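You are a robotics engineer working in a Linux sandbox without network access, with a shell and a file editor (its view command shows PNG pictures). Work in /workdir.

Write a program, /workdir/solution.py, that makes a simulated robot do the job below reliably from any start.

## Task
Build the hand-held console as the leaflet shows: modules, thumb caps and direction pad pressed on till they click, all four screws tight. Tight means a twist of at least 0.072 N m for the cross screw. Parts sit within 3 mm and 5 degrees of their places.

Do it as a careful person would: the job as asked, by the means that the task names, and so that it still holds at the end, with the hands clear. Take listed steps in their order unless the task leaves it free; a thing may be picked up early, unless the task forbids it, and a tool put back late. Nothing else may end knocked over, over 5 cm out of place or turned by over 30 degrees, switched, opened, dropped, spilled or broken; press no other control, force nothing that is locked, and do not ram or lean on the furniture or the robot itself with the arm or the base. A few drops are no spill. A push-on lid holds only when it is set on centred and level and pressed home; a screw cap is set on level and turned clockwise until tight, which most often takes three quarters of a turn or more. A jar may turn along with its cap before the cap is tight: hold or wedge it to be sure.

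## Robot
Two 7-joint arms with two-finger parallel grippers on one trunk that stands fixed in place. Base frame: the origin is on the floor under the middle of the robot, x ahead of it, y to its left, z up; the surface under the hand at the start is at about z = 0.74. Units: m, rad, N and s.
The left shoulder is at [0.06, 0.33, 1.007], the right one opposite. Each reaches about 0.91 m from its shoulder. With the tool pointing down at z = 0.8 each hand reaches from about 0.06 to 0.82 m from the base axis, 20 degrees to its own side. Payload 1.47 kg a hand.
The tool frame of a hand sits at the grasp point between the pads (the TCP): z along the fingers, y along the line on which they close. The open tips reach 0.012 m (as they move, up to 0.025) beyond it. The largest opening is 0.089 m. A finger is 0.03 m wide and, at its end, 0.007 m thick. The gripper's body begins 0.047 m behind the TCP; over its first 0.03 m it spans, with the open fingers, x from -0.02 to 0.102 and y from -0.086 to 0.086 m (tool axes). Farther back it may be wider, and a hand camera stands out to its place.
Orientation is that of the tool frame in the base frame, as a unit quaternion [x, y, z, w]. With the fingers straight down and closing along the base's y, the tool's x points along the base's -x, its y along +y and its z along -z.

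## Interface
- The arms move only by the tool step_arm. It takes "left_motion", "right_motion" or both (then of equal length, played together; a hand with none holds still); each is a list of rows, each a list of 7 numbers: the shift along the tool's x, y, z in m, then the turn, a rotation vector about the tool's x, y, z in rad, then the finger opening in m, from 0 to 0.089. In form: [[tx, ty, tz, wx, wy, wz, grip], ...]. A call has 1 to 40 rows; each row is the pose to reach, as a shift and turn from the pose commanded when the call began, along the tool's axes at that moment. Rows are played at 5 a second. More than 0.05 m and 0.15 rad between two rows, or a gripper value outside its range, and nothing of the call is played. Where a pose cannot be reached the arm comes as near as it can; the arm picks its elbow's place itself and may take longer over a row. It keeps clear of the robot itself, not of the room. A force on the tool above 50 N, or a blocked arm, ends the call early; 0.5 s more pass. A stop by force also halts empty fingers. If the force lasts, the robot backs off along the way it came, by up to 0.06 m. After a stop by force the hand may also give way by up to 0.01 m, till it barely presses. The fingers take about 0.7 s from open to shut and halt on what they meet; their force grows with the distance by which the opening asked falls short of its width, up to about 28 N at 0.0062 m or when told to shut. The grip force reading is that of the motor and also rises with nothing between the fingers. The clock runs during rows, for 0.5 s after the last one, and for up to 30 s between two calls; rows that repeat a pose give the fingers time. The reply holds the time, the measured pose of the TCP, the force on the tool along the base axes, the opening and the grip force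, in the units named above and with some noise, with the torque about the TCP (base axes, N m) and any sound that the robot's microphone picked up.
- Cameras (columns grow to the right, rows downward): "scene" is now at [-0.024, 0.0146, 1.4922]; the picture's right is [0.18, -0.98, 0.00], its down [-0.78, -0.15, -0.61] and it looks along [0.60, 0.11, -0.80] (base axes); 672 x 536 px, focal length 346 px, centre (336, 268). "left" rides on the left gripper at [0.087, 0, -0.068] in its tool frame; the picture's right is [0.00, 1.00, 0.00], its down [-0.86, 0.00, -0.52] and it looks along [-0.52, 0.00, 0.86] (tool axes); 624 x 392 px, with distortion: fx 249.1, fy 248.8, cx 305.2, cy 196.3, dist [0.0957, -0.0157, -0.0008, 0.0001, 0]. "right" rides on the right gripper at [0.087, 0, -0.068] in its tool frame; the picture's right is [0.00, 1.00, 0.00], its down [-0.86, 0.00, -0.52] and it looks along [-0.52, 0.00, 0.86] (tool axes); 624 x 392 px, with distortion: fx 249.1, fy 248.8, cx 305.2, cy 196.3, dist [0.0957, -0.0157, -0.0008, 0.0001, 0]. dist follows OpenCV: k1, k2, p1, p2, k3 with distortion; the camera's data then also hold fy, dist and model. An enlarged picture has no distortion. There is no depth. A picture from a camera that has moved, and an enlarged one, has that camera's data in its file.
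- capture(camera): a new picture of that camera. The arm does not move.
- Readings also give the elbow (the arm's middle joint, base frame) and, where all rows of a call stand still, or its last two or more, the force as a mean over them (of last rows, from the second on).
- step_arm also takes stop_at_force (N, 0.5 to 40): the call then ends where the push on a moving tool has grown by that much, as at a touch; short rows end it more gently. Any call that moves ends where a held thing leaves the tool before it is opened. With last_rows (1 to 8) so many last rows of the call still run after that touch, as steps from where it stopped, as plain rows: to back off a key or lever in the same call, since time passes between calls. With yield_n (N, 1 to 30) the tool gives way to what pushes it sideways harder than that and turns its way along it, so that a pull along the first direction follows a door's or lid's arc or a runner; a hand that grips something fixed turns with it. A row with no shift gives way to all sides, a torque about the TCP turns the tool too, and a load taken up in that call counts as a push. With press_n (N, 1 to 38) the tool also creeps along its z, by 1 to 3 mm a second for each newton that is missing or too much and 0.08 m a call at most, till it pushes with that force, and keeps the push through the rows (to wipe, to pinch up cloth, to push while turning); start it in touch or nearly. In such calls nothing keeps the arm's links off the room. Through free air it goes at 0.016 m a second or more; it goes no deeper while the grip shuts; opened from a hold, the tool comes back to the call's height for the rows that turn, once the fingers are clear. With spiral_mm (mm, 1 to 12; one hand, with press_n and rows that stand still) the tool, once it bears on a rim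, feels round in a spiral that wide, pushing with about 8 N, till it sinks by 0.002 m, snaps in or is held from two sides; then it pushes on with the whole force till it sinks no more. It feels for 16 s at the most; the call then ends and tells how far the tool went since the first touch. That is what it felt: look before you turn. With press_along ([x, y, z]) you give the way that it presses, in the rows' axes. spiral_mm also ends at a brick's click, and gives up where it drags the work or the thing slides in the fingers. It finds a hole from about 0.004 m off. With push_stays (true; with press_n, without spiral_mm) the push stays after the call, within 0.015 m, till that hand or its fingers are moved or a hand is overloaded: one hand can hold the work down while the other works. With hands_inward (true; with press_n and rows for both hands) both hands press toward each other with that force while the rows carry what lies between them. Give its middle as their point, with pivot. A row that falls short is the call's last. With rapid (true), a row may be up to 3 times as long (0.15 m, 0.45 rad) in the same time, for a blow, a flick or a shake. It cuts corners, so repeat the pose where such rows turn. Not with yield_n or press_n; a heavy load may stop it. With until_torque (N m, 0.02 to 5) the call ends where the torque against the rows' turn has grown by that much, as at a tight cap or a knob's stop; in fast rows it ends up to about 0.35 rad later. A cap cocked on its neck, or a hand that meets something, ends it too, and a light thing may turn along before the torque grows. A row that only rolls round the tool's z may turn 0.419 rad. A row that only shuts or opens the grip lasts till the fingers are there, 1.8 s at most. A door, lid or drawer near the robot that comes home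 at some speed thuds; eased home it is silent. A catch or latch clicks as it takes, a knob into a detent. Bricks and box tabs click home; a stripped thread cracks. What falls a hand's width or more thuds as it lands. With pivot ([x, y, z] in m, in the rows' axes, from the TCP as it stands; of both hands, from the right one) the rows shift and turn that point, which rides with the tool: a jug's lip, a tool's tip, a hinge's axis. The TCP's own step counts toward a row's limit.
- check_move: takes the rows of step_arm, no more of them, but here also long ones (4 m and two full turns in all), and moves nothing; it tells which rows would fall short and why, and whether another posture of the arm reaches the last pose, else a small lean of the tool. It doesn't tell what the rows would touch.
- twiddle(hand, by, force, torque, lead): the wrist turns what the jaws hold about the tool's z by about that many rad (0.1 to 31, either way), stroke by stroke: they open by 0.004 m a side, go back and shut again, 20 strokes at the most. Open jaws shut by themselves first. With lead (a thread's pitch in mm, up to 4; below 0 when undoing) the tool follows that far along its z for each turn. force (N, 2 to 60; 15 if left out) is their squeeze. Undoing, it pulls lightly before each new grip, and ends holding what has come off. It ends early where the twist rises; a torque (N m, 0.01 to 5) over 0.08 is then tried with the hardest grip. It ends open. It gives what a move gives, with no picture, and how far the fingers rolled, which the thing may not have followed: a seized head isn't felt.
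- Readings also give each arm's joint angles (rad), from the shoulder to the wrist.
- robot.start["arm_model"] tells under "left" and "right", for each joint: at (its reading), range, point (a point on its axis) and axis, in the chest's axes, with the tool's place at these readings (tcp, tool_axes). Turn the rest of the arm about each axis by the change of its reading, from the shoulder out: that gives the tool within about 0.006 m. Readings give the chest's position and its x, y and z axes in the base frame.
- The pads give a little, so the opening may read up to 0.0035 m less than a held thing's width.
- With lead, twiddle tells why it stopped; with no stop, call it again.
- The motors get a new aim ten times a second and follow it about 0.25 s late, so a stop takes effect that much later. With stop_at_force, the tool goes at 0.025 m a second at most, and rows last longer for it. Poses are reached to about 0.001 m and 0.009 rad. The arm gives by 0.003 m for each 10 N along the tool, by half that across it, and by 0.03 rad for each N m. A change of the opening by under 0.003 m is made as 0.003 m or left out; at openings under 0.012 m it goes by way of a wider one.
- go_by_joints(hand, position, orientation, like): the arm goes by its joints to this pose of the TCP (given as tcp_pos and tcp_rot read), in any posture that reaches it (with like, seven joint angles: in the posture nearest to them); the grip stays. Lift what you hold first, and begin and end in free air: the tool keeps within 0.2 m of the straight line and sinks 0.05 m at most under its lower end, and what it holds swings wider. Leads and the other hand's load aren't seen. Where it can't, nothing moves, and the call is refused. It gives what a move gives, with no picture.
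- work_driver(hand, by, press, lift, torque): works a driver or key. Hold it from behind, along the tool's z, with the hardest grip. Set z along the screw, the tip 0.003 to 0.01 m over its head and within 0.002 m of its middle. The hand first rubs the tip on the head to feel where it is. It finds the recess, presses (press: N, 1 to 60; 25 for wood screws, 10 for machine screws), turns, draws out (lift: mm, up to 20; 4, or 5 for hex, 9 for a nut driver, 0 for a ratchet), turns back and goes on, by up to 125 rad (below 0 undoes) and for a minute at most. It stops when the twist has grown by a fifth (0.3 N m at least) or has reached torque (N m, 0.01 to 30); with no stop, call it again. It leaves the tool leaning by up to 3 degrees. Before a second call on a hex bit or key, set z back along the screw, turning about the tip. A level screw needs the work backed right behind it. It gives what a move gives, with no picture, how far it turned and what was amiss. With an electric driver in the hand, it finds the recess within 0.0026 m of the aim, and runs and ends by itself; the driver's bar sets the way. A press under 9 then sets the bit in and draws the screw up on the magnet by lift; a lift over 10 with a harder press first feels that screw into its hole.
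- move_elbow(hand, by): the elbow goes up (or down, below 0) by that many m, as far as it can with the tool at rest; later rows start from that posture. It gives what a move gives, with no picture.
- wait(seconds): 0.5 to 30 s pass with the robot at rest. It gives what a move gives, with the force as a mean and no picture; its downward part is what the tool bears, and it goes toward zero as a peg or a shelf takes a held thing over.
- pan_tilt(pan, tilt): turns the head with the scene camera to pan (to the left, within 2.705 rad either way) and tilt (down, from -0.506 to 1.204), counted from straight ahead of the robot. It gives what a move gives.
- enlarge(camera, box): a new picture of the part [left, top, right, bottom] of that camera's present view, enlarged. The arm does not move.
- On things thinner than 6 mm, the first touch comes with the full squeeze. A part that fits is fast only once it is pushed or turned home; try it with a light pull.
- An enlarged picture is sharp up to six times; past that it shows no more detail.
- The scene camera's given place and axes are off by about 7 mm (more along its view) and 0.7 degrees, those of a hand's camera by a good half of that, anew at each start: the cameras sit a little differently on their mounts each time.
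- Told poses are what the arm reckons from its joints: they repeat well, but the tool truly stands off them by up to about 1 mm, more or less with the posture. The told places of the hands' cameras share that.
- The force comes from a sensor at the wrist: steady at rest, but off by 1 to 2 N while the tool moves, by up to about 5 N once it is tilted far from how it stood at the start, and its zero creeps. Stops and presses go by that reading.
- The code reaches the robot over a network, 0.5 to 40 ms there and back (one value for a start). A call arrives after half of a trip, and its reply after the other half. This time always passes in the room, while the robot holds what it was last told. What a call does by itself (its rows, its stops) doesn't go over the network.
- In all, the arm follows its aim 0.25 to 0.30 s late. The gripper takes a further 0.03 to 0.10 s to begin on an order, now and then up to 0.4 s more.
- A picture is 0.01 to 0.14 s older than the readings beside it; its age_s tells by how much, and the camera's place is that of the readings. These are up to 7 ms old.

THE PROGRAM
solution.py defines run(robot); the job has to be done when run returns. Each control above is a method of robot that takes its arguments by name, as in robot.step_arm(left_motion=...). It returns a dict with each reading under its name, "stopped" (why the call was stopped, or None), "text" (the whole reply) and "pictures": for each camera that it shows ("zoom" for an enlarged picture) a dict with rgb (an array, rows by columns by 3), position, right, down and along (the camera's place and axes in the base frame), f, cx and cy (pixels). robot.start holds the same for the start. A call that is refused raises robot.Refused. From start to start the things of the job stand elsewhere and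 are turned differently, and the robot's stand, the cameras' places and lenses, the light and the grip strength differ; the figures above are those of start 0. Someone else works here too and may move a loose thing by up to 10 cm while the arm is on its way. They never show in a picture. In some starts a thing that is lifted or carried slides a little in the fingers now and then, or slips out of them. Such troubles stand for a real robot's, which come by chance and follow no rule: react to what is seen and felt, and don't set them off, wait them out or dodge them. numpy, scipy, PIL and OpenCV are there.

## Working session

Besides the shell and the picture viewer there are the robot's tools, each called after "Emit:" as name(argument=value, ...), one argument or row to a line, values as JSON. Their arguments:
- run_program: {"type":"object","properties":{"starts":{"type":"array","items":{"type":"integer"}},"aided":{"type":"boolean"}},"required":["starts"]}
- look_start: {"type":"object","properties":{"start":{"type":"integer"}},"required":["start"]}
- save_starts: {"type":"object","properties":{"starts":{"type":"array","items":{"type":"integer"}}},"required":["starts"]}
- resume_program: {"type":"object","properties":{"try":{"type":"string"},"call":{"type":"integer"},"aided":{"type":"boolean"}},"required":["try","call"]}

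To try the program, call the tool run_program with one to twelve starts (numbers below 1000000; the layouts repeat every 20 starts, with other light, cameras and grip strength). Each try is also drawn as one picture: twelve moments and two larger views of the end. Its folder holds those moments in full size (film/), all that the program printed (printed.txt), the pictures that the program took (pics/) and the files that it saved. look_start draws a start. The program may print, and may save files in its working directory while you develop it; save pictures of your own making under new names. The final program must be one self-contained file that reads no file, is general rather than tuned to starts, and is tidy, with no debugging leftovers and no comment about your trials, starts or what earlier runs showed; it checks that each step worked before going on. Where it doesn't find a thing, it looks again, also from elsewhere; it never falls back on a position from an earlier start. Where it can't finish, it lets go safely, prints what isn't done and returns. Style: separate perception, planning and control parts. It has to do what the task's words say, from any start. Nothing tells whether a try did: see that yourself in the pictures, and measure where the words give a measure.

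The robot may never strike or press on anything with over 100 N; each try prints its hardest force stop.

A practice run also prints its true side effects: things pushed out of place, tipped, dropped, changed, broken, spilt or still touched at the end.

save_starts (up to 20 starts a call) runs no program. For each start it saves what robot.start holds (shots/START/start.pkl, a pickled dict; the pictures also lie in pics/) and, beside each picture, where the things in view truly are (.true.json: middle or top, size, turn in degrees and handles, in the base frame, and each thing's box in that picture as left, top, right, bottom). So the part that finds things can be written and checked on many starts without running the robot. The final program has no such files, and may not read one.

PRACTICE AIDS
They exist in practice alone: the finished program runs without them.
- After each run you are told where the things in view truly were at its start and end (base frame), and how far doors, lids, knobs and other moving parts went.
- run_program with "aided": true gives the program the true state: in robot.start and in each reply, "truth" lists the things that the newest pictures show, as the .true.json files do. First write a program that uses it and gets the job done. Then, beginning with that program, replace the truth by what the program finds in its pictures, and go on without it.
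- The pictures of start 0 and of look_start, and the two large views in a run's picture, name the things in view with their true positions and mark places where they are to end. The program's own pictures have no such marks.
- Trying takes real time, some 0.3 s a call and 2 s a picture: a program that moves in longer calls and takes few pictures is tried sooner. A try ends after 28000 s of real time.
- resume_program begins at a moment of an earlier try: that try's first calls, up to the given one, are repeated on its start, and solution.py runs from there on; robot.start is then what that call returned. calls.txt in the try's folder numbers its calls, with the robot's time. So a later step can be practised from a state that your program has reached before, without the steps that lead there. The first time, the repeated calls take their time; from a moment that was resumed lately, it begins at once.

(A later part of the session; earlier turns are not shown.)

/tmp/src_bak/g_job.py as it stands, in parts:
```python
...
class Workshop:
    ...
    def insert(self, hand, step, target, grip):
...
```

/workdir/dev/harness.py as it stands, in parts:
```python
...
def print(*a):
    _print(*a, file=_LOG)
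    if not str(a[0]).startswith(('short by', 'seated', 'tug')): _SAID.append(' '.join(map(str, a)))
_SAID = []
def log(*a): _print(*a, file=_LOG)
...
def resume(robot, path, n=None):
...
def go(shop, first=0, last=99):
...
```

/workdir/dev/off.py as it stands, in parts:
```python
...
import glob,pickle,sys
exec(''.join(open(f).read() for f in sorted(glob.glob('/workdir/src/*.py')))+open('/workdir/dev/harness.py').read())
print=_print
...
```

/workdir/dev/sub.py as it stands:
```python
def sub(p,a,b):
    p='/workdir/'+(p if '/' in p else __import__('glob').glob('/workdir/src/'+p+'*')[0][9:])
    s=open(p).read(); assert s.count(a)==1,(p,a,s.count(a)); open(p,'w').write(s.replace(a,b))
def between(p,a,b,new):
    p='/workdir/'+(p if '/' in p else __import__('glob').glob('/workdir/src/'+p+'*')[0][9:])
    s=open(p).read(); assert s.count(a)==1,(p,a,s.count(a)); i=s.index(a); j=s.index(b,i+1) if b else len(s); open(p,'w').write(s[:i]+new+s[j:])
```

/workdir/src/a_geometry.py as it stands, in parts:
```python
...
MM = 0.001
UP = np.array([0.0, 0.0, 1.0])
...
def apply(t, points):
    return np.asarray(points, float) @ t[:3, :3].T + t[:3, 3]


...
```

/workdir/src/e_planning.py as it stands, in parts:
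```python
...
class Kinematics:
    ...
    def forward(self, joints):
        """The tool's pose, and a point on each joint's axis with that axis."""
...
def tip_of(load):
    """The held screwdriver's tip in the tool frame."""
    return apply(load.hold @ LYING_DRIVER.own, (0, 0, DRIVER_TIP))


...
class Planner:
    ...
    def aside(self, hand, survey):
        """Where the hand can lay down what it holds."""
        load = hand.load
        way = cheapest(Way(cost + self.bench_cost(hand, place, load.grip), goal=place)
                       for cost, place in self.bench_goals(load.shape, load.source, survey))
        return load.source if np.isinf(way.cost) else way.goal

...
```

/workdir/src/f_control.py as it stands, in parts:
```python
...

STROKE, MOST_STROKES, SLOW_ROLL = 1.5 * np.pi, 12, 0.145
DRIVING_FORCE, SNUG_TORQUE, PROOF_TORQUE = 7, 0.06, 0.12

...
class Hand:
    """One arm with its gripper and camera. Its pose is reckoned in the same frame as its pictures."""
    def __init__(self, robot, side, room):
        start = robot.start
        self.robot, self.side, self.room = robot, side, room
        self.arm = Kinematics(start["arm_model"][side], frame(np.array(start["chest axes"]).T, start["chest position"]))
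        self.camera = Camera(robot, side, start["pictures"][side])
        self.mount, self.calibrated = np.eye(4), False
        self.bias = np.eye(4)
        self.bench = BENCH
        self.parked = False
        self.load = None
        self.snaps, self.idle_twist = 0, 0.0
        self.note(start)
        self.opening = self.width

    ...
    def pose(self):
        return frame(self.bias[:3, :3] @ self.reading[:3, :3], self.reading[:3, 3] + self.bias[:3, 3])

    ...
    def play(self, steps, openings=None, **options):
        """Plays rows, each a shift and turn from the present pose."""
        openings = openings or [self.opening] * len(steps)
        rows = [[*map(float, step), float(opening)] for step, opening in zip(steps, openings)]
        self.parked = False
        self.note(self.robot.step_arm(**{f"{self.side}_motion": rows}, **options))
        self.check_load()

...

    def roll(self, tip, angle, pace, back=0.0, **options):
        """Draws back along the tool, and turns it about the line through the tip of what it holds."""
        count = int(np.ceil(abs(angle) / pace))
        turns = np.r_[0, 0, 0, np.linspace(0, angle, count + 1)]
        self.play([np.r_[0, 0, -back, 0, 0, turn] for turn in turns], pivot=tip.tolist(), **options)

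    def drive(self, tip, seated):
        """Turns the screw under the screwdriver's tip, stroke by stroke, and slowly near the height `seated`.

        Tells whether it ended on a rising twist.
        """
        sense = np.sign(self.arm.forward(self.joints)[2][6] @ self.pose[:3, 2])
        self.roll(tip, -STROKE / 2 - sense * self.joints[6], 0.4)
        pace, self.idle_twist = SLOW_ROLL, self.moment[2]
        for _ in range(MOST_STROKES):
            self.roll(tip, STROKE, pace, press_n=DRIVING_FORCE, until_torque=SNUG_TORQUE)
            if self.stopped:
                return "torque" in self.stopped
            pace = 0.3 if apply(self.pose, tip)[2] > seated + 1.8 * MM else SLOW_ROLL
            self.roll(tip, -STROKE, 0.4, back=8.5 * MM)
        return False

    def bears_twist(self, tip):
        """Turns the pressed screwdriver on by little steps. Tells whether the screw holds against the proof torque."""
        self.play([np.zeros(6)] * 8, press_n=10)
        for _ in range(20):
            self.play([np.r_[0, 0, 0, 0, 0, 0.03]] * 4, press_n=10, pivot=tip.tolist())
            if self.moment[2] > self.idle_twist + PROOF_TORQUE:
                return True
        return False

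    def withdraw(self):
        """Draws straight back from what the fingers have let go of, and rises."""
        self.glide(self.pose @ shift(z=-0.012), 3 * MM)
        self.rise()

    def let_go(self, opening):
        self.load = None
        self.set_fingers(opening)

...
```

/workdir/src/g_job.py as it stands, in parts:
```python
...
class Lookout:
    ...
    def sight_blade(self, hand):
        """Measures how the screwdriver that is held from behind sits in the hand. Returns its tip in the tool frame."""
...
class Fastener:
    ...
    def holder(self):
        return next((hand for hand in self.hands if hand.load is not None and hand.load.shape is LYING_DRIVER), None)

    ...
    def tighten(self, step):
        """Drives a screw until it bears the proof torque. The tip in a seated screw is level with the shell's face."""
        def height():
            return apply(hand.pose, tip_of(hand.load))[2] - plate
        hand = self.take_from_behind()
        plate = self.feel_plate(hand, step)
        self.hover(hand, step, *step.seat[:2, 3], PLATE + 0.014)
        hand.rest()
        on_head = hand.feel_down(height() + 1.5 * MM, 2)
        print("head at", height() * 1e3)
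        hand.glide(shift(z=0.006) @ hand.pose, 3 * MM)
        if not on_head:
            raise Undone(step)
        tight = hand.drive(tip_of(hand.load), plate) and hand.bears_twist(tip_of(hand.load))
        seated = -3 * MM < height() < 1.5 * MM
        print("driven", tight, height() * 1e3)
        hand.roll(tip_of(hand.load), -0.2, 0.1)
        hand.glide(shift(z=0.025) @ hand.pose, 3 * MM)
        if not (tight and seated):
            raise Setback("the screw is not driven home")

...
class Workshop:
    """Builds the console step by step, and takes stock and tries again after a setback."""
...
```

```bash
cd /workdir; n=$(grep -n "^head at" runs/046*/log.txt | head -1 | cut -d: -f1); ./ln 046 $((n-2)) $((n+33)) 170; n=$(grep -n "^head at" runs/046*/log.txt | sed -n 2p| cut -d: -f1); ./ln 046 $((n-30)) $((n+5)) 170
```

```text
 #861 t1011 step l 2x[0 0.] p [529.4 224.2 975.4] F [0.7 -0.7 -1.2] M [120. 130. 0.] w33.2 g28 
 #862 t1015 step l 29x[-0.01 0.02 17.22 0. 0. 0. 0.] sf2 p [528.9 224.4 966.] F [0.9 -0.9 0.3] M [190. 290. -10.] w33.2 g28 STOP20
head at 6.32438692879711
 #863 t1016 step l 2x[-0.01 -0.02 -6. 0. 0. 0. 0.] p [529.8 224.6 971.9] F [1.6 -1.1 -1.] M [180. 260. 0.] w33.2 g28 
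 #864 t1019 step l 10x[0. 0. -0. 0. 0. -2346.19 0.] {} p [528.5 225.6 972.1] F [0.9 -0.8 -1.1] M [130. 140. 0.] w33.2 g28 
 #865 t1027 step l 37x[0. 0. -0. 0. 0. 4712.39 0.] {pn7, ut0.06} p [528.3 223.4 964.5] F [0.7 -1.1 5.8] M [110. 310. 0.] w33.2 g28 
 #866 t1031 step l 16x[0. 0. -8.5 0. 0. -4712.39 0.] {} p [528.7 224.9 969.1] F [1.2 -0.7 -1.2] M [110. 190. 0.] w33.2 g28 
 #867 t1035 step l 20x[0. 0. -0. 0. 0. 4712.39 0.] {pn7, ut0.06} p [528.4 223.9 963.9] F [-0.3 -0.9 5.8] M [220. 380. 0.] w33.2 g28 
 #868 t1039 step l 16x[0. 0. -8.5 0. 0. -4712.39 0.] {} p [527.9 225.9 967.7] F [0.4 -0.9 -1.] M [140. 70. 0.] w33.2 g28 
 #869 t1044 step l 20x[0. 0. -0. 0. 0. 4712.39 0.] {pn7, ut0.06} p [529.1 223.7 963.2] F [-0.9 -0.8 5.7] M [230. 340. 10.] w33.2 g28 
 #870 t1048 step l 16x[0. 0. -8.5 0. 0. -4712.39 0.] {} p [528.7 226.5 967.6] F [1.1 -1. -1.3] M [170. 170. 0.] w33.2 g28 
 #871 t1052 step l 20x[0. 0. -0. 0. 0. 4712.39 0.] {pn7, ut0.06} p [528.6 223.3 962.4] F [0.1 0. 6.] M [200. 410. -10.] w33.2 g28 
 #872 t1056 step l 16x[0. 0. -8.5 0. 0. -4712.39 0.] {} p [528.1 225.6 967.] F [0.9 -1. -0.8] M [150. 140. -10.] w33.2 g28 
 #873 t1060 step l 20x[0. 0. -0. 0. 0. 4712.39 0.] {pn7, ut0.06} p [528.3 224.3 961.8] F [-0.6 -0.1 5.3] M [210. 340. -10.] w33.2 g28 
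 #874 t1064 step l 16x[0. 0. -8.5 0. 0. -4712.39 0.] {} p [527.7 225.7 966.1] F [0.9 -1.2 -1.8] M [190. 150. 0.] w33.2 g28 
 #875 t1069 step l 20x[0. 0. -0. 0. 0. 4712.39 0.] {pn7, ut0.06} p [528.9 224.5 961.] F [0. -0.6 6.] M [190. 460. 0.] w33.2 g28 
 #876 t1073 step l 16x[0. 0. -8.5 0. 0. -4712.39 0.] {} p [528.2 225.7 965.6] F [1. -0.1 -1.1] M [40. 170. 0.] w33.2 g27 
 #877 t1080 step l 37x[0. 0. -0. 0. 0. 4712.39 0.] {pn7, ut0.06} p [527.9 222.8 960.4] F [0.7 -0.2 4.8] M [180. 240. 10.] w33.2 g27 
 #878 t1084 step l 16x[0. 0. -8.5 0. 0. -4712.39 0.] {} p [527.8 225.4 964.5] F [1.4 -0.8 -1.1] M [130. 210. 0.] w33.2 g28 
 #879 t1089 step l 37x[0. 0. -0. 0. 0. 4712.39 0.] {pn7, ut0.06} p [530.5 223.8 960.1] F [0.9 -0.5 0.2] M [140. 160. 0.] w33.2 g28 STOP22
 #880 t1091 step l 8x[0 0.] {pn10} p [531.6 223.5 960.] F [0.5 -0.4 8.7] M [40. 330. 0.] w33.2 g28 
 #881 t1093 step l 4x[0. 0. 0. 0. 0. 30. 0.] {pn10, } p [531.8 223.2 959.9] F [1.5 -0.9 9.4] M [60. 280. 0.] w33.2 g28 
 #882 t1094 step l 4x[0. 0. 0. 0. 0. 30. 0.] {pn10, } p [532.8 222.8 960.1] F [1. -1.1 8.1] M [50. 160. -20.] w33.2 g28 
 #883 t1095 step l 4x[0. 0. 0. 0. 0. 30. 0.] {pn10, } p [531.8 222.1 960.1] F [0.8 -0.6 9.8] M [60. 200. 20.] w33.2 g28 
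 #884 t1097 step l 4x[0. 0. 0. 0. 0. 30. 0.] {pn10, } p [532. 222.6 960.] F [1. -1.1 9.2] M [80. 220. 30.] w33.2 g28 
 #885 t1098 step l 4x[0. 0. 0. 0. 0. 30. 0.] {pn10, } p [533.3 222.5 960.] F [0.8 -0.9 8.5] M [70. 260. 110.] w33.2 g27 
 #886 t1100 step l 4x[0. 0. 0. 0. 0. 30. 0.] {pn10, } p [532.3 222.1 960.] F [0.8 -0.7 10.] M [50. 330. 120.] w33.2 g28 
 #887 t1101 step l 4x[0. 0. 0. 0. 0. 30. 0.] {pn10, } p [532.5 222.9 959.9] F [1. -0.9 8.5] M [0. 170. 120.] w33.2 g28 
 #888 t1102 step l 4x[0. 0. 0. 0. 0. 30. 0.] {pn10, } p [533. 222.1 959.8] F [0.8 -1.2 8.3] M [10. 190. 140.] w33.2 g28 
driven True 0.12165804450881001
 #889 t1104 step l 6x[0. 0. -0. 0. 0. -200. 0.] {} p [532.5 222.7 960.1] F [0.4 -0.7 9.8] M [130. 260. -60.] w33.2 g28 
 #890 t1106 step l 9x[0.15 -0.09 -25. 0. 0. 0. 0.] p [530.6 223.5 978.1] F [0.6 -0.1 -1.2] M [30. 100. 0.] w33.2 g28 
CHECKPOINT 13 call 890
TASK 14 tighten a screw
> tighten screw [177s]
> take_from_behind [177s]
TASK 14 tighten a screw
> tighten screw [177s]
> take_from_behind [177s]
> feel_plate left screw [177s]
> hover left screw [177s]
 #891 t1107 step l 1x[-0.02 -0.03 -5.67 0. 0. 0. 0.] p [531.4 223.7 983.7] F [1. -0.7 -1.] M [120. 160. 0.] w33.2 g28 
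 #892 t1110 go_b l [0.51 0.62 0.01 1.12 -0. 1.4 0.01] p [617.8 16.1 983.7] F [0.7 -0.8 -1.2] M [130. 110. 10.] w33.2 g28 
 track front shell [893, 894] (570.5 113.9 753.6 yaw -90.3 tilt 0.3) q0.89 s141 moved [-1.2 -2.33 -1.17 5.83 -0.62 10.74]
 blade_fit [895] q0.88 c0.10 tip moved [-4.98 0.51 0.11]
 #896 t1111 step l 1x[2.31 0.23 -0.01 -0.13 1.03 2.7 0.] p [620.1 15.3 983.6] F [0.6 -0.6 -0.8] M [90. 100. 0.] w33.2 g29 
 #897 t1113 step l 2x[-0.06 0.65 13.08 -0.13 1.04 -5.54 0.] sf5 p [619.4 13.4 970.2] F [0.8 -0.3 -1.] M [70. 140. 0.] w33.2 g28 
 track front shell [898, 899] (570.2 113.9 753.4 yaw -90.2 tilt 0.3) q0.83 s122 moved [0.03 -0.27 -0.24 2.49 -4.57 1.48]
 blade_fit [900] q0.89 c0.11 tip moved [-0.51 0.1 0.04]
 #901 t1114 step l 2x[0.03 -1.15 1.7 0.14 0.24 2.84 0.] p [620.3 14.6 968.6] F [1.2 -0.5 -1.2] M [90. 190. 0.] w33.2 g27 
 #902 t1115 step l 2x[-0.17 0.34 0.1 -0.37 -1.7 2.84 0.] p [619.6 14.5 968.5] F [0.7 -0.8 -0.8] M [140. 110. 0.] w33.2 g28 
 #903 t1116 step l 2x[0 0.] p [619.6 14.4 968.5] F [0.8 -1.1 -0.8] M [170. 130. 0.] w33.2 g28 
 #904 t1121 step l 34x[0. -0. 20. 0. 0. 0. 0.] sf2 p [619.7 14.3 959.2] F [1.1 -0.3 0.] M [60. 140. 10.] w33.2 g28 STOP21
 #905 t1122 step l 6x[-0. 0. -17. 0. 0. 0. 0.] p [619.5 14.5 976.6] F [1.3 -0.6 -1.7] M [110. 210. 0.] w33.2 g28 
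> hover left screw [189s]
 #906 t1123 step l 1x[0.01 -0. -6.95 0. 0. 0. 0.] p [619.4 14.8 982.9] F [1.2 -0.6 -1.2] M [100. 190. 0.] w33.2 g28 
 #907 t1124 step l 1x[7.7 12.67 -4.36 -0.39 -1.68 14.02 0.] p [619.6 0. 988.] F [1.2 -0.3 -0.5] M [60. 180. 0.] w33.2 g28 
 track front shell [908, 909] (570.0 114.2 753.4 yaw -90.2 tilt 0.2) q0.81 s112 moved [-0.28 -0.24 -0. 3.39 -0.02 -0.]
 blade_fit [910] q0.97 c0.11 tip moved [0.06 -0.02 0.01]
 #911 t1125 step l 1x[0.27 -0.35 4.19 0.25 0.5 5.37 0.] p [619.8 -0.1 983.4] F [0.6 -0.6 -1.1] M [100. 100. 0.] w33.2 g28 
 #912 t1126 step l 1x[0.04 -0.35 8.33 2.18 -0.03 -5.32 0.] sf5 p [620.3 0.7 975.6] F [0.7 -0.7 -1.5] M [120. 110. 0.] w33.2 g28 
 track front shell [913, 914] (570.1 114.3 753.2 yaw -90.3 tilt 0.4) q0.80 s103 moved [-0.1 0.11 -0.23 7.43 2.5 -0.92]
 blade_fit [915] q0.96 c0.09 tip moved [0.11 0. 0.01]
 #916 t1128 step l 2x[-0.13 0.87 2.83 0.67 0.21 5.61 0.] p [620.2 -0.1 972.4] F [1. -0.4 -0.9] M [70. 150. 0.] w33.2 g28 
 #917 t1128 step l 2x[0 0.] p [620.2 -0.1 972.5] F [0.9 -0.6 -1.1] M [110. 150. 0.] w33.2 g28 
 #918 t1132 step l 25x[0. -0.01 14.5 0. 0. 0. 0.] sf2 p [620.5 -0. 967.5] F [0.8 -0.6 0.4] M [90. 100. 0.] w33.2 g28 STOP13
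head at 8.002590845961333
 #919 t1133 step l 3x[-0. 0. -6. 0. 0. 0. 0.] p [620.1 0. 973.1] F [0.7 -0.4 -1.4] M [70. 120. 0.] w33.2 g27 
 REFUSED step_arm row 5 steps farther than a row can; nothing moved
setback: row 5 steps farther than a row can; nothing moved
> take_stock [197s]
> clear_hands [197s]
```

```bash
cd /workdir; cat > /tmp/e5.py <<'EOF'
import sys; sys.path.insert(0,'dev')
from sub import *
between('f_', "    def roll(self, tip", "    def withdraw(self):", '''    def roll(self, tip, angle, back=0.0, **options):
        """Draws back along the tool, and turns it about the line through the tip of what it holds."""
        count = int(np.ceil(abs(angle) / (0.36 if "rapid" in options else 0.14)))
        turns = np.r_[0, 0, 0, np.linspace(0, angle, count + 1)]
        self.play([np.r_[0, 0, -back, 0, 0, turn] for turn in turns], pivot=tip.tolist(), **options)

    def drive(self, tip):
        """Turns the screw under the screwdriver's tip, stroke by stroke. Tells whether it has become tight."""
        sense = np.sign(self.arm.forward(self.joints)[2][6] @ self.pose[:3, 2])
        self.roll(tip, -STROKE / 2 - sense * self.joints[6], rapid=True)
        idle = self.moment[2]
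        for _ in range(MOST_STROKES):
            self.roll(tip, STROKE, press_n=DRIVING_FORCE, until_torque=SNUG_TORQUE)
            if self.stopped:
                return "torque" in self.stopped and self.bears_twist(tip, idle)
            self.roll(tip, -STROKE, back=8.5 * MM, rapid=True)
        return False

    def bears_twist(self, tip, idle):
        """Turns the pressed screwdriver on by little steps. Tells whether the screw holds against the proof torque."""
        for _ in range(20):
            self.play([np.r_[0, 0, 0, 0, 0, 0.035]] * 4, press_n=DRIVING_FORCE + 1, pivot=tip.tolist())
            if self.moment[2] > idle + PROOF_TORQUE:
                return True
        return False

''')
sub('f_', "        self.snaps, self.idle_twist = 0, 0.0\n", "        self.snaps = 0\n")
sub('f_', "STROKE, MOST_STROKES, SLOW_ROLL = 1.5 * np.pi, 12, 0.145", "STROKE, MOST_STROKES = 1.5 * np.pi, 12")
sub('g_', "hand.drive(tip_of(hand.load), plate) and hand.bears_twist(tip_of(hand.load))", "hand.drive(tip_of(hand.load))")
sub('g_', "        hand.roll(tip_of(hand.load), -0.2, 0.1)\n", "        hand.roll(tip_of(hand.load), -0.1, back=3 * MM)\n")
sub('g_', '''print("driven", tight, height() * 1e3)''', '''print("driven", tight, round(height() * 1e3, 1), tip_of(hand.load) * 1e3)''')
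EOF
python3 /tmp/e5.py; ./mk m3; grep -n "stopped in row" runs/046*/log.txt | grep torque | head -2 | cut -c1-500
```

```text
90:  #879 t1089 r7.1 step l 37x[   0.      0.     -0.      0.      0.   4712.39    0.  ] {'pivot': [-0.0010344798091246818, 0.00015870106821637715, 0.17788765846234939], 'press_n': 7, 'until_torque': 0.06} p [530.5 223.8 960.1] F [ 0.9 -0.5  0.2] M [140. 160.   0.] w33.2 g28 stopped in row 22 (left hand): the torque grew by the amount asked; the commanded pose is now the measured one STOP:stopped in row 22 (left hand): the torque grew by the amount asked; the commanded pose is now the measured o
```

Emit:
resume_program(
  try="044_start0",
  call=788,
)

```text
start 0: the program ran to its end; ended at 1853 s after 516 calls; force stops 0; side effects: none; picture: runs/047_start0/film.png
truly, at the start (base frame, m): beige back shell middle [0.573, 0.107, 0.76], turned -92.0 degrees; silver flat battery middle [0.385, -0.046, 0.745], turned 127.0 degrees; green main board middle [0.687, 0.122, 0.77], turned -90.0 degrees; black screen middle [0.632, 0.345, 0.757], turned -59.0 degrees; teal front shell middle [0.445, 0.411, 0.754], turned -63.0 degrees; round speaker middle [0.665, -0.201, 0.744], turned 134.0 degrees; round speaker middle [0.461, -0.31, 0.744], turned 36.0 degrees; blue processor module middle [0.424, 0.12, 0.747], turned -41.0 degrees; red amplifier module middle [0.542, -0.322, 0.747], turned -96.0 degrees; black thumb cap middle [0.591, -0.218, 0.748], turned -160.0 degrees; black thumb cap middle [0.413, -0.238, 0.748], turned -40.0 degrees; orange direction pad middle [0.518, -0.083, 0.747], turned 12.0 degrees; cross screw middle [0.656, -0.18, 0.744], turned 110.0 degrees; cross screw middle [0.765, -0.036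, 0.744], turned -73.0 degrees; cross screw middle [0.606, -0.064, 0.744], turned 72.0 degrees; screw block middle [0.654, -0.085, 0.747], turned -90.0 degrees
truly, at the end (base frame, m): beige back shell middle [0.571, 0.119, 0.76], turned -91.0 degrees; green main board middle [0.575, 0.118, 0.769], turned -91.0 degrees; black screen middle [0.575, 0.118, 0.774], turned -91.0 degrees; teal front shell middle [0.571, 0.118, 0.769], turned -91.0 degrees; round speaker middle [0.542, 0.177, 0.747], turned -166.0 degrees; round speaker middle [0.54, 0.061, 0.747], turned 34.0 degrees; black thumb cap middle [0.593, 0.032, 0.785], turned -131.0 degrees; black thumb cap middle [0.596, 0.204, 0.785], turned 4.0 degrees; orange direction pad middle [0.561, 0.204, 0.782], turned 90.0 degrees; cross screw middle [0.619, 0.228, 0.781], turned -148.0 degrees; cross screw middle [0.615, 0.007, 0.781], turned 69.0 degrees; cross screw middle [0.524, 0.009, 0.781], turned 64.0 degrees; cross screw middle [0.527, 0.23, 0.781], turned 172.0 degrees; processor chip middle [0.524, 0.715, 0.749], turned -90.0 degrees; black memory chip middle [0.524, 0.63, 0.745], turned 0.0 degrees; panel trestle middle [0.514, -0.787, 0.755], turned -90.0 degrees
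head at 6.91683476274807
driven True 1.0 [ -1.36   0.75 177.04]
head at 7.399052988928734
driven True 0.6 [ -5.33  -0.07 176.79]
head at 5.90774596395105
driven False -2.5 [ -7.56  -0.22 176.36]
setback: the screw is not driven home
head at 2.5753253901655837
driven True 0.8 [-14.5    0.74 173.72]
head at 6.777058750392362
driven True 0.4 [-17.52   0.64 172.86]
DONE
```

View /workdir/runs/047_start0/film.png

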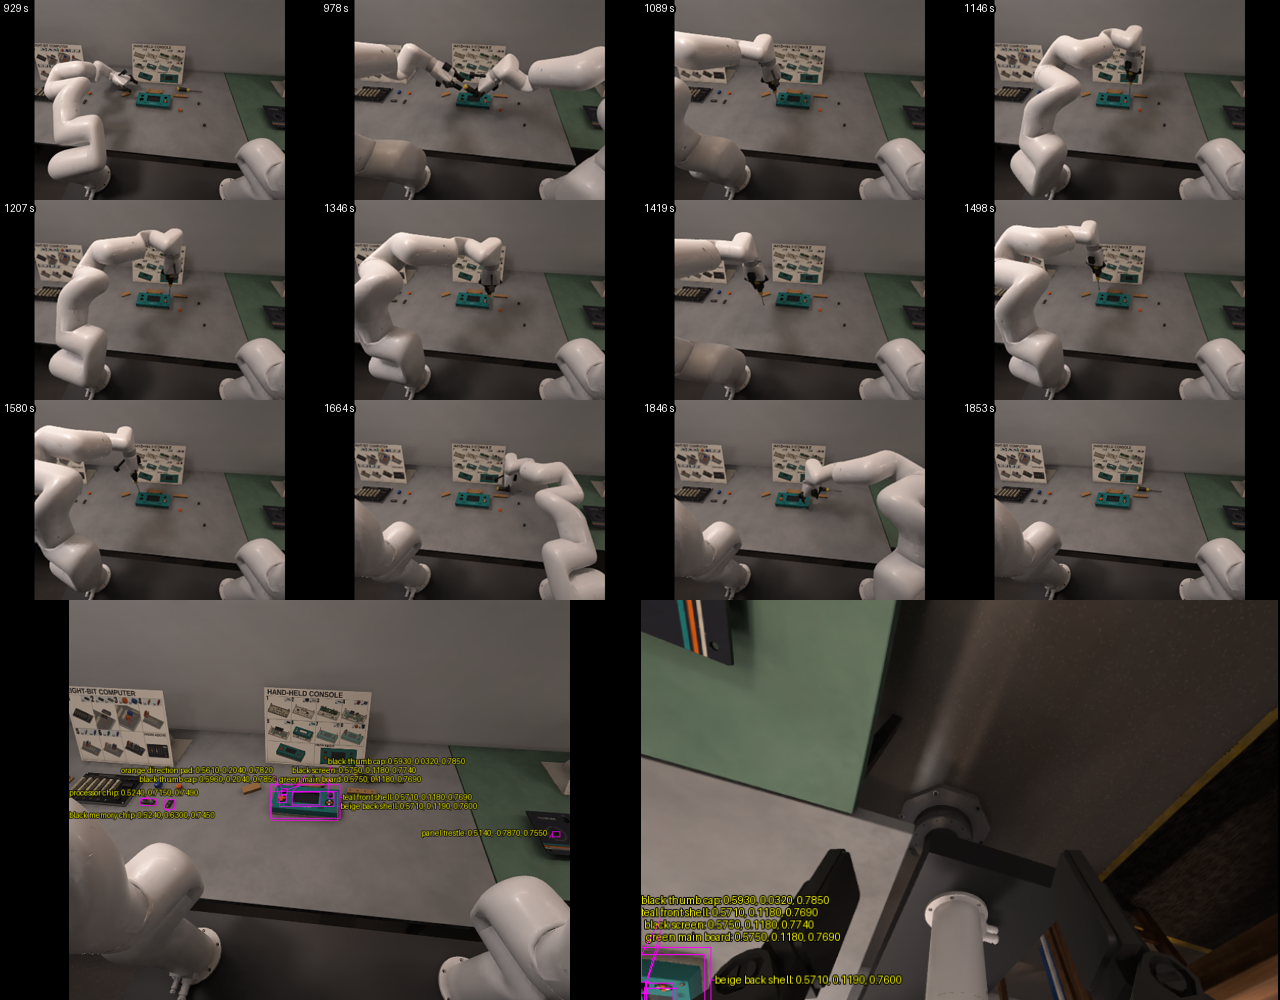

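```bash
cd /workdir; ./sm 047; grep "blade_fit" runs/047*/log.txt | sed 's/  */ /g; s/blade_fit//; s/tip moved//' | tr '\n' ';'; n=$(grep -n "^head at" runs/047*/log.txt | sed -n 3p | cut -d: -f1); echo; ./ln 047 $((n-2)) $((n+40)) 150
```

```text
1:T 13 tighten a screw;72:head at 6.91683476274807;97:driven True 1.0 [ -1.36 0.75 177.04];ck 887
101:T 14 tighten a screw;128:head at 7.399052988928734;153:driven True 0.6 [ -5.33 -0.07 176.79];ck 938
157:T 15 tighten a screw;187:head at 5.90774596395105;225:driven False -2.5 [ -7.56 -0.22 176.36];228:setback: the screw is not driven home;272:head at 2.5753253901655837;284:driven True 0.8 [-14.5 0.74 173.72];ck 1065
288:T 16 tighten a screw;319:head at 6.777058750392362;343:driven True 0.4 [-17.52 0.64 172.86];ck 1115
347:T 17 put the screwdriver back;ck 1153
384:T 18 direction pad;sb 0.6;seat[-0.91 0.35 -1.3 -2.56 12.14 9. ] 0.92;ck 1202
442:T 19 thumb cap;sb 1.6;seat[ 0. 0.1 1.07 -4.48 -10.53 -0. ] 0.98;ck 1253
502:T 20 thumb cap;sb 1.53;seat[-0.73 -0.03 0.5 -4.23 -5. 0.01] 0.93;ck 1299;
  [823, 824] q0.85 c0.08  [-2.37 -2.42 0.03];  [826, 827, 828] q0.87 c0.09  [-0.02 0.07 0.04];  [840] q0.88 c0.11  [-0.63 0.13 0.02];  [845] q0.93 c0.13  [-0.06 0.09 0.01];  [853] q0.93 c0.11  [0.01 0.02 0.02];  [858] q0.92 c0.12  [-0.51 0.02 -0.03];  [891] q0.89 c0.10  [-3.55 0.74 0.08];  [896] q0.95 c0.10  [-0.45 0.05 0.03];  [904] q0.96 c0.11  [-0.09 -0.02 0.01];  [909] q0.96 c0.11  [0.1 0.03 0.02];  [943] q0.94 c0.07  [-3.02 0.17 0.05];  [948] q0.93 c0.09  [0.46 0. 0.02];  [958] q0.93 c0.10  [ 0.16 -0.06 0.01];  [963] q0.90 c0.10  [0.14 0.03 0.02];  [1027] q0.85 c0.08  [-7.04 -1.12 -0.14];  [1032] q0.89 c0.07  [-0.55 0.15 0.04];  [1043] q0.93 c0.09  [ 0.9 -0. -0.08];  [1048] q0.93 c0.09  [-0.24 -0.03 0.01];  [1069] q0.89 c0.08  [-3.35 -0.15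 0.07];  [1073] q0.89 c0.08  [-0.18 0.08 0.02];  [1081] q0.94 c0.09  [0.39 0.16 0.02];  [1085] q0.87 c0.08  [ 0.09 -0. 0.02];  [1118] q0.90 c0.08  [-3.02 -0.03 0.06];
 #965 t1275 step l 2x[0 0.] p [528.7 -0. 972.2] F [1.1 -0.2 -1.1] M [50. 160. 10.] w32.8 g26 
 #966 t1279 step l 25x[-0.05 0.02 14.99 0. 0. 0. 0.] sf2 p [528.5 0.1 964.6] F [1.1 -0.3 -0.4] M [70. 200. 10.] w32.8 g26 STOP15
head at 5.90774596395105
 #967 t1280 step l 2x[0. -0.01 -6. 0. 0. 0. 0.] p [528.7 -0.1 971.] F [0.7 -0.2 -1.6] M [50. 120. 0.] w32.8 g26 
 #968 t1282 step l 11x[0. 0. -0. 0. 0. -2304.19 0.] {'rapid': True} p [521.9 10.4 970.7] F [1. -0.3 -1.6] M [60. 160. 0.] w32.8 g26 
 #969 t1291 step l 38x[0. 0. -0. 0. 0. 4712.39 0.] {pn7, ut0.06} p [516.4 2.7 963.3] F [0.2 0. 7.] M [130. 270. -10.] w32.8 g26 
 #970 t1295 step l 18x[0. 0. -8.5 0. 0. -4712.39 0.] {'rapid': True} p [523.4 11.9 967.2] F [1.2 -0.9 -1.3] M [160. 180. 0.] w32.8 g26 
 #971 t1304 step l 38x[0. 0. -0. 0. 0. 4712.39 0.] {pn7, ut0.06} p [516.1 3.2 962.7] F [0.1 -0.2 6.5] M [160. 330. 0.] w32.8 g26 
 #972 t1308 step l 18x[0. 0. -8.5 0. 0. -4712.39 0.] {'rapid': True} p [521.8 11.8 966.] F [0.6 -0.6 -1.] M [120. 100. 0.] w32.8 g26 
 #973 t1318 step l 38x[0. 0. -0. 0. 0. 4712.39 0.] {pn7, ut0.06} p [516.2 2.3 962.] F [0.8 0.3 6.1] M [70. 190. 10.] w32.3 g25 
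 #974 t1322 step l 18x[0. 0. -8.5 0. 0. -4712.39 0.] {'rapid': True} p [522.3 12. 965.9] F [0.4 -0.5 -1.8] M [100. 70. 0.] w32.3 g25 
 #975 t1332 step l 38x[0. 0. -0. 0. 0. 4712.39 0.] {pn7, ut0.06} p [516. 2. 961.] F [-0.1 0.6 6.6] M [170. 350. 20.] w31.9 g24 
 #976 t1336 step l 18x[0. 0. -8.5 0. 0. -4712.39 0.] {'rapid': True} p [522.3 12.9 965.3] F [1.2 -0.2 -1.1] M [50. 170. 0.] w31.9 g24 
 #977 t1346 step l 38x[0. 0. -0. 0. 0. 4712.39 0.] {pn7, ut0.06} p [515.7 3.4 960.1] F [-1.3 0.3 6.] M [150. 350. -10.] w31.7 g24 
 #978 t1350 step l 18x[0. 0. -8.5 0. 0. -4712.39 0.] {'rapid': True} p [522.3 12.6 964.5] F [1.1 0.2 -1.4] M [10. 160. 0.] w31.7 g24 
 #979 t1359 step l 38x[0. 0. -0. 0. 0. 4712.39 0.] {pn7, ut0.06} p [516.1 2.4 959.] F [-1. 1.1 6.8] M [210. 460. 0.] w31.7 g24 
 #980 t1363 step l 18x[0. 0. -8.5 0. 0. -4712.39 0.] {'rapid': True} p [522.4 12.1 963.] F [1.1 -0.3 -1.5] M [70. 160. 0.] w31.7 g24 
 #981 t1374 step l 38x[0. 0. -0. 0. 0. 4712.39 0.] {pn7, ut0.06} p [516.9 2.7 960.6] F [-1.6 1.2 5.7] M [340. 250. 20.] w31.7 g24 
 #982 t1378 step l 18x[0. 0. -8.5 0. 0. -4712.39 0.] {'rapid': True} p [522.8 12.5 964.1] F [0.5 -0.4 -1.6] M [110. 90. 0.] w31.7 g23 
 #983 t1384 step l 38x[0. 0. -0. 0. 0. 4712.39 0.] {pn7, ut0.06} p [530.7 -1.1 956.6] F [0.6 -0.3 -1.3] M [130. 80. 0.] w31.7 g23 STOP21
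 #984 t1386 step l 4x[0. 0. 0. 0. 0. 35. 0.] {pn8, } p [531.6 -2.2 956.4] F [0.3 0.1 7.1] M [180. 310. 0.] w31.7 g23 
 #985 t1387 step l 4x[0. 0. 0. 0. 0. 35. 0.] {pn8, } p [531.3 -2.4 956.4] F [0.6 -0.1 7.3] M [110. 290. 0.] w31.7 g23 
 #986 t1388 step l 4x[0. 0. 0. 0. 0. 35. 0.] {pn8, } p [530.7 -3. 956.5] F [0.4 -0.4 7.3] M [70. 210. 0.] w31.7 g24 
 #987 t1390 step l 4x[0. 0. 0. 0. 0. 35. 0.] {pn8, } p [531.2 -2.9 956.4] F [0.4 -0.8 6.8] M [30. 250. 0.] w31.7 g24 
 #988 t1391 step l 4x[0. 0. 0. 0. 0. 35. 0.] {pn8, } p [530.7 -3.9 956.3] F [0.3 -0.3 8.4] M [110. 300. 0.] w31.7 g24 
 #989 t1392 step l 4x[0. 0. 0. 0. 0. 35. 0.] {pn8, } p [531.2 -3.5 956.3] F [0.4 -0.9 7.3] M [30. 220. 0.] w31.7 g24 
 #990 t1394 step l 4x[0. 0. 0. 0. 0. 35. 0.] {pn8, } p [530.5 -5. 956.4] F [0.8 -0.4 7.2] M [10. 320. 10.] w31.7 g24 
 #991 t1395 step l 4x[0. 0. 0. 0. 0. 35. 0.] {pn8, } p [529.6 -3.9 956.5] F [1. -0.6 6.5] M [-130. 250. 0.] w31.7 g23 
 #992 t1397 step l 4x[0. 0. 0. 0. 0. 35. 0.] {pn8, } p [530.5 -4.5 956.5] F [0.3 -1.6 7.2] M [40. 260. 10.] w31.7 g24 
 #993 t1398 step l 4x[0. 0. 0. 0. 0. 35. 0.] {pn8, } p [529.4 -4.9 956.5] F [0.4 -0.8 7.9] M [-40. 270. 0.] w31.7 g23 
 #994 t1399 step l 4x[0. 0. 0. 0. 0. 35. 0.] {pn8, } p [528.9 -5. 956.5] F [0.7 -1.1 6.8] M [-80. 260. 0.] w31.7 g23 
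 #995 t1401 step l 4x[0. 0. 0. 0. 0. 35. 0.] {pn8, } p [528.9 -4.9 956.4] F [0.1 -1.8 7.2] M [-40. 300. 10.] w31.7 g24 
 #996 t1402 step l 4x[0. 0. 0. 0. 0. 35. 0.] {pn8, } p [528.9 -4.9 956.4] F [-0.1 -1.9 7.2] M [-20. 310. 10.] w31.7 g23 
 #997 t1403 step l 4x[0. 0. 0. 0. 0. 35. 0.] {pn8, } p [529.1 -5.4 956.4] F [-0.1 -1.7 7.1] M [0. 310. 10.] w31.7 g24 
 #998 t1405 step l 4x[0. 0. 0. 0. 0. 35. 0.] {pn8, } p [529. -5.9 956.5] F [-0.3 -1. 7.3] M [-40. 290. 10.] w31.7 g24 
 #999 t1406 step l 4x[0. 0. 0. 0. 0. 35. 0.] {pn8, } p [527.6 -6.2 956.5] F [-0.3 -1.6 7.6] M [-10. 290. 10.] w31.7 g24 
 #1000 t1408 step l 4x[0. 0. 0. 0. 0. 35. 0.] {pn8, } p [527.5 -6.5 956.5] F [0.2 -1.1 7.2] M [-90. 340. 10.] w31.7 g23 
 #1001 t1409 step l 4x[0. 0. 0. 0. 0. 35. 0.] {pn8, } p [528.1 -7.6 956.7] F [-0.7 -1.4 7.7] M [-70. 370. 20.] w31.7 g23 
 #1002 t1410 step l 4x[0. 0. 0. 0. 0. 35. 0.] {pn8, } p [527.8 -7.7 956.8] F [-0.8 -1.6 6.9] M [-50. 400. 20.] w31.7 g24 
 #1003 t1412 step l 4x[0. 0. 0. 0. 0. 35. 0.] {pn8, } p [527.3 -7.9 956.3] F [-1.1 -1.4 7.3] M [-30. 330. 20.] w31.7 g23 
driven False -2.5 [-7.56 -0.22 176.36]
 #1004 t1413 step l 5x[0. 0. -3. 0. 0. -100. 0.] {} p [527.3 -5.7 956.6] F [1. -1.5 2.7] M [-160. 150. 0.] w31.7 g24 
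 #1005 t1416 step l 9x[0.66 0.21 -24.99 0. 0. 0. 0.] p [527.6 -4.5 978.1] F [1. -0.5 -1.2] M [90. 140. -10.] w31.7 g23 
```

```bash
cd /workdir; cat > /tmp/e6.py <<'EOF'
import sys; sys.path.insert(0,'dev')
from sub import *
between('f_', "    def drive(self, tip):", "    def withdraw(self):", '''    def drive(self, tip, seated):
        """Turns the screw under the screwdriver's tip, stroke by stroke. Tells whether it has become tight.

        The press is light until the tip is near the height `seated`. It gives up where the screw stops sinking.
        """
        sense = np.sign(self.arm.forward(self.joints)[2][6] @ self.pose[:3, 2])
        self.roll(tip, -STROKE / 2 - sense * self.joints[6], rapid=True)
        idle, heights = self.moment, []
        for _ in range(MOST_STROKES):
            force = RUNNING_FORCE if heights and heights[-1] > 1.9 * MM else DRIVING_FORCE
            self.roll(tip, STROKE, press_n=force, until_torque=SNUG_TORQUE)
            if self.stopped:
                return "torque" in self.stopped and self.bears_twist(tip, idle)
            heights.append(apply(self.pose, tip)[2] - seated)
            if heights[-1] > min(heights) + 1.2 * MM or (len(heights) > 3 and heights[-1] > heights[-4] - 0.5 * MM):
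                break
            self.roll(tip, -STROKE, back=4.5 * MM + 0.6 * MM * force, rapid=True)
        return False

    def bears_twist(self, tip, idle):
        """Turns the pressed screwdriver on by little steps, giving way to what pushes its tip aside.

        Tells whether the screw holds against the proof torque, given the moment that the wrist read in free air.
        """
        relief = np.zeros(3)
        for _ in range(16):
            self.play([np.r_[relief, 0, 0, 0.04]] * 4, press_n=DRIVING_FORCE + 1, pivot=tip.tolist())
            if self.moment[2] > idle[2] + PROOF_TORQUE:
                return True
            relief = np.cross(UP, self.moment - idle) @ self.pose[:3, :3] * [4 * MM, 4 * MM, 0]
        return False

''')
sub('f_', "DRIVING_FORCE, SNUG_TORQUE, PROOF_TORQUE = 7, 0.06, 0.12", "RUNNING_FORCE, DRIVING_FORCE = 3.5, 7\nSNUG_TORQUE, PROOF_TORQUE = 0.06, 0.12")
sub('g_', "hand.drive(tip_of(hand.load))", "hand.drive(tip_of(hand.load), plate)")
EOF
python3 /tmp/e6.py; python3 - <<'EOF'
import numpy as np
# check of the sign: a force F on the tip gives M = r x F; the relief must go along F
r=np.array([0,0,-.177]);F=np.array([1.,2,0]);print(np.cross([0,0,1],np.cross(r,F)))
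EOF
cat > dev/m3.py <<'EOF'
def main(robot):
    shop = resume(robot, '044_start0/ck_12.pkl')
    Workshop.TRIES = 2
    go(shop, 13, 16)
    shop.lookout.sight_blade(shop.fastener.holder())
EOF
./mk m3
```

```text
[ 0.177  0.354 -0.   ]
```

Emit:
resume_program(
  try="044_start0",
  call=788,
)

```text
start 0: the program ran to its end; ended at 1523 s after 255 calls; force stops 0; side effects: hand driver is still touched; picture: runs/048_start0/film.png
truly, at the start (base frame, m): beige back shell middle [0.573, 0.107, 0.76], turned -92.0 degrees; silver flat battery middle [0.385, -0.046, 0.745], turned 127.0 degrees; green main board middle [0.687, 0.122, 0.77], turned -90.0 degrees; black screen middle [0.632, 0.345, 0.757], turned -59.0 degrees; teal front shell middle [0.445, 0.411, 0.754], turned -63.0 degrees; round speaker middle [0.665, -0.201, 0.744], turned 134.0 degrees; round speaker middle [0.461, -0.31, 0.744], turned 36.0 degrees; blue processor module middle [0.424, 0.12, 0.747], turned -41.0 degrees; red amplifier module middle [0.542, -0.322, 0.747], turned -96.0 degrees; black thumb cap middle [0.591, -0.218, 0.748], turned -160.0 degrees; black thumb cap middle [0.413, -0.238, 0.748], turned -40.0 degrees; orange direction pad middle [0.518, -0.083, 0.747], turned 12.0 degrees; cross screw middle [0.656, -0.18, 0.744], turned 110.0 degrees; cross screw middle [0.765, -0.036, 0.744], turned -73.0 degrees; cross screw middle [0.606, -0.064, 0.744], turned 72.0 degrees; screw block middle [0.654, -0.085, 0.747], turned -90.0 degrees
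truly, at the end (base frame, m): beige back shell middle [0.566, 0.117, 0.76], turned -91.0 degrees; green main board middle [0.57, 0.117, 0.769], turned -91.0 degrees; black screen middle [0.57, 0.116, 0.774], turned -91.0 degrees; teal front shell middle [0.566, 0.117, 0.769], turned -91.0 degrees; round speaker middle [0.537, 0.176, 0.747], turned -167.0 degrees; black thumb cap middle [0.591, -0.218, 0.748], turned -160.0 degrees; black thumb cap middle [0.413, -0.238, 0.748], turned -40.0 degrees; orange direction pad middle [0.518, -0.083, 0.747], turned 12.0 degrees; cross screw middle [0.614, 0.226, 0.781], turned -149.0 degrees; cross screw middle [0.609, 0.005, 0.781], turned 65.0 degrees; cross screw middle [0.518, 0.007, 0.781], turned 61.0 degrees; cross screw middle [0.523, 0.228, 0.781], turned 173.0 degrees; cross screwdriver middle [0.615, 0.223, 0.908], turned 111.0 degrees; board trestle middle [0.687, 0.122, 0.747], turned -90.0 degrees; beech block middle [0.632, 0.345, 0.747], turned -59.0 degrees; leaflet middle [0.883, 0.115, 0.873], turned -90.0 degrees
head at 6.252987692122347
driven True 1.1 [ -0.06   0.49 179.65]
head at 6.485612624461234
driven True 1.3 [ -3.96  -0.3  179.62]
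head at 6.3851216550881995
driven True 0.8 [ -5.66  -0.28 179.06]
head at 5.231067293263059
driven True 0.6 [ -7.36   0.01 179.19]
DONE
```

```bash
cd /workdir
grep "blade_fit" runs/048*/log.txt | sed 's/  */ /g; s/blade_fit//; s/tip moved//' | tr '\n' ';'; n=$(grep -n "^head at" runs/048*/log.txt | sed -n 1p | cut -d: -f1); echo; ./ln 048 $((n+2)) $((n+28)) 150
```

```text
  [822, 823] q0.73 c0.07  [-2.2 -3.12 0.03];  [825, 826, 827] q0.88 c0.08  [0.23 0.24 0.04];  [839] q0.96 c0.11  [ 0.12 -0.36 0.02];  [844] q0.94 c0.13  [-0.07 0.12 0.01];  [855] q0.92 c0.11  [-0.83 0.08 0.03];  [860] q0.92 c0.12  [-0.19 0.02 0.01];  [891] q0.94 c0.10  [-3.28 0.75 0.08];  [896] q0.96 c0.10  [-0.8 0.08 -0.05];  [905] q0.95 c0.11  [-0.08 -0.05 0.01];  [910] q0.97 c0.11  [0.26 0.01 0.03];  [946] q0.89 c0.08  [-2.46 0.1 0.05];  [951] q0.92 c0.08  [0.3 0.05 0.01];  [960] q0.93 c0.11  [ 0.44 -0.11 0.02];  [965] q0.85 c0.10  [-0. -0.06 0.01];  [997] q0.90 c0.10  [-2.12 -0.55 0.04];  [1001] q0.95 c0.11  [-0.17 0.15 0.02];  [1009] q0.97 c0.11  [0.27 0.15 0.02];  [1013] q0.93 c0.10  [ 0.31 -0.03 0.02];  [1043] q0.89 c0.09  [-2.31 0.33 0.04];
 #865 t1017 step l 11x[0. 0. -0. 0. 0. -2353.19 0.] {'rapid': True} p [528.4 224.6 973.9] F [1.2 -0.7 -1.1] M [120. 190. -10.] w33.7 g28 
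 #866 t1025 step l 38x[0. 0. -0. 0. 0. 4712.39 0.] {pn7, ut0.06} p [529.6 222.9 966.5] F [0.2 -0.3 6.2] M [170. 460. 10.] w33.7 g28 
 #867 t1029 step l 18x[0. 0. -8.7 0. 0. -4712.39 0.] {'rapid': True} p [528.1 224.8 970.2] F [1. -0.2 -1.] M [50. 150. -10.] w33.7 g28 
 #868 t1037 step l 38x[0. 0. -0. 0. 0. 4712.39 0.] {pn3.5, ut0.06} p [528.2 223.8 966.1] F [0.8 -0.6 2.6] M [60. 200. -10.] w33.7 g28 
 #869 t1041 step l 18x[0. 0. -6.6 0. 0. -4712.39 0.] {'rapid': True} p [528.5 224.3 971.5] F [1.1 -1.2 -1.3] M [200. 180. -10.] w33.7 g28 
 #870 t1050 step l 38x[0. 0. -0. 0. 0. 4712.39 0.] {pn3.5, ut0.06} p [529.7 224.2 965.4] F [0. -0.6 2.3] M [100. 210. 0.] w33.7 g28 
 #871 t1054 step l 18x[0. 0. -6.6 0. 0. -4712.39 0.] {'rapid': True} p [528.9 225.2 970.4] F [1. -0.6 -0.8] M [100. 160. -10.] w33.7 g28 
 #872 t1062 step l 38x[0. 0. -0. 0. 0. 4712.39 0.] {pn3.5, ut0.06} p [528.4 224.4 964.7] F [0.9 -0.2 2.4] M [150. 270. 0.] w33.7 g28 
 #873 t1066 step l 18x[0. 0. -6.6 0. 0. -4712.39 0.] {'rapid': True} p [527.9 225. 970.] F [0. -0.5 -0.8] M [100. 10. 10.] w33.7 g28 
 #874 t1074 step l 38x[0. 0. -0. 0. 0. 4712.39 0.] {pn3.5, ut0.06} p [529. 223.7 964.3] F [0.6 -0.6 1.5] M [110. 290. 0.] w33.7 g28 
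 #875 t1078 step l 18x[0. 0. -6.6 0. 0. -4712.39 0.] {'rapid': True} p [528.7 224.1 969.6] F [1.1 -0.3 -1.] M [50. 170. -10.] w33.7 g28 
 #876 t1087 step l 38x[0. 0. -0. 0. 0. 4712.39 0.] {pn3.5, ut0.06} p [528.1 223.8 963.7] F [0. -0.6 3.] M [180. 300. 10.] w33.7 g28 
 #877 t1091 step l 18x[0. 0. -6.6 0. 0. -4712.39 0.] {'rapid': True} p [527.9 224.6 969.3] F [0.7 -1. -1.] M [160. 110. 0.] w33.7 g28 
 #878 t1099 step l 38x[0. 0. -0. 0. 0. 4712.39 0.] {pn3.5, ut0.06} p [528.3 224.4 963.1] F [0.5 0. 2.3] M [150. 270. 0.] w33.7 g28 
 #879 t1103 step l 18x[0. 0. -6.6 0. 0. -4712.39 0.] {'rapid': True} p [529.2 224.3 967.6] F [1.2 -0.4 -0.8] M [70. 180. 10.] w33.7 g28 
 #880 t1108 step l 38x[0. 0. -0. 0. 0. 4712.39 0.] {pn7, ut0.06} p [529.8 224.4 962.8] F [1.1 -1.1 -0.3] M [160. 140. 0.] w33.7 g28 STOP22
 #881 t1110 step l 4x[0. 0. 0. 0. 0. 40. 0.] {pn8, } p [530.9 223.9 962.5] F [-0.4 -0.4 7.1] M [130. 380. 70.] w33.7 g28 
 #882 t1111 step l 4x[-0.75 0.13 0. 0. 0. 40. 0.] {pn8, } p [530. 224.3 962.9] F [0.4 -1.2 7.] M [130. 200. 80.] w33.7 g28 
 #883 t1112 step l 4x[-0.05 -0.03 -0. 0. 0. 40. 0.] {pn8, } p [531.1 224.6 962.9] F [-0.1 -0.8 6.9] M [70. 240. 90.] w33.7 g28 
 #884 t1114 step l 4x[-0.13 0.25 0. 0. 0. 40. 0.] {pn8, } p [529.8 224.6 962.8] F [0.7 -1.1 7.1] M [100. 220. 90.] w33.7 g28 
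 #885 t1115 step l 4x[-0.09 0.12 0. 0. 0. 40. 0.] {pn8, } p [529.7 223.5 962.9] F [0.6 -0.6 6.9] M [70. 190. 120.] w33.7 g28 
driven True 1.1 [-0.06 0.49 179.65]
 #886 t1117 step l 5x[0. 0. -3. 0. 0. -100. 0.] {} p [529.2 223.6 962.7] F [1.6 -1. 3.8] M [130. 30. -10.] w33.7 g28 
 #887 t1119 step l 9x[0.14 -0. -25. 0. 0. 0. 0.] p [528.7 223.7 985.] F [0.7 -0.5 -1.1] M [90. 110. 0.] w33.7 g28 
CHECKPOINT 13 call 887
TASK 14 tighten a screw
> tighten screw [245s]
```

```bash
cd /workdir; cat > /tmp/e7.py <<'EOF'
import sys; sys.path.insert(0,'dev')
from sub import *
between('f_', "        relief = np.zeros(3)\n", "    def withdraw(self):", '''        relief, twists = np.zeros(3), [0.0]
        for _ in range(16):
            self.play([np.r_[relief, 0, 0, 0.04]] * 4, press_n=DRIVING_FORCE + 1, pivot=tip.tolist())
            twists.append(self.moment[2] - idle[2])
            if np.mean(twists[-2:]) > PROOF_TORQUE:
                print("twists", np.array(twists) * 1e3)
                return True
            relief = np.cross(UP, self.moment - idle) @ self.pose[:3, :3] * [4 * MM, 4 * MM, 0]
        return False

''')
sub('f_', "heights[-1] > 1.9 * MM else", "heights[-1] > 2.5 * MM else")
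sub('g_', "< height() < 1.5 * MM", "< height() < 2.6 * MM")
sub('g_', 'print("head at", height() * 1e3)', 'print("head at", round(height() * 1e3, 1))')
sub('dev/harness.py', "('short by', 'seated', 'tug')", "('short by', 'seated', 'tug', 'head at', 'driven', 'twists')")
EOF
python3 /tmp/e7.py; ./mk m1; cat > sm <<'EOF'
#!/bin/bash
# sm RUN : one-line-per-task summary
grep -n "TASK\|CHECK\|setback\|short by\|^seated\|^tug\|^head at\|^driven\|REFUSED\|Error" $(ls -d runs/$1*)/log.txt | cut -c1-85 | sed 's/  */ /g; s/^[0-9]*:short by/sb/; s/^[0-9]*:CHECKPOINT [0-9]* call/ck/; s/^[0-9]*:seated [a-z ]*\[ *\([-0-9.]*\) *\([-0-9.]*\) *\([-0-9.]*\).*\]/seat \1 \2 \3/; s/fit the //; s/^[0-9]*:tug \(.....\).*/tug \1/; s/:TASK/:T/; s/^[0-9]*:head at/head/; s/^[0-9]*:driven/driven/; s/tighten a screw/tighten/; s/setback: /!/' | tr '\n' ';' | sed 's/;\([0-9]*:T \)/\n\1/g' | tail -${2:-30}; echo
EOF
```

```text
(no output)
```

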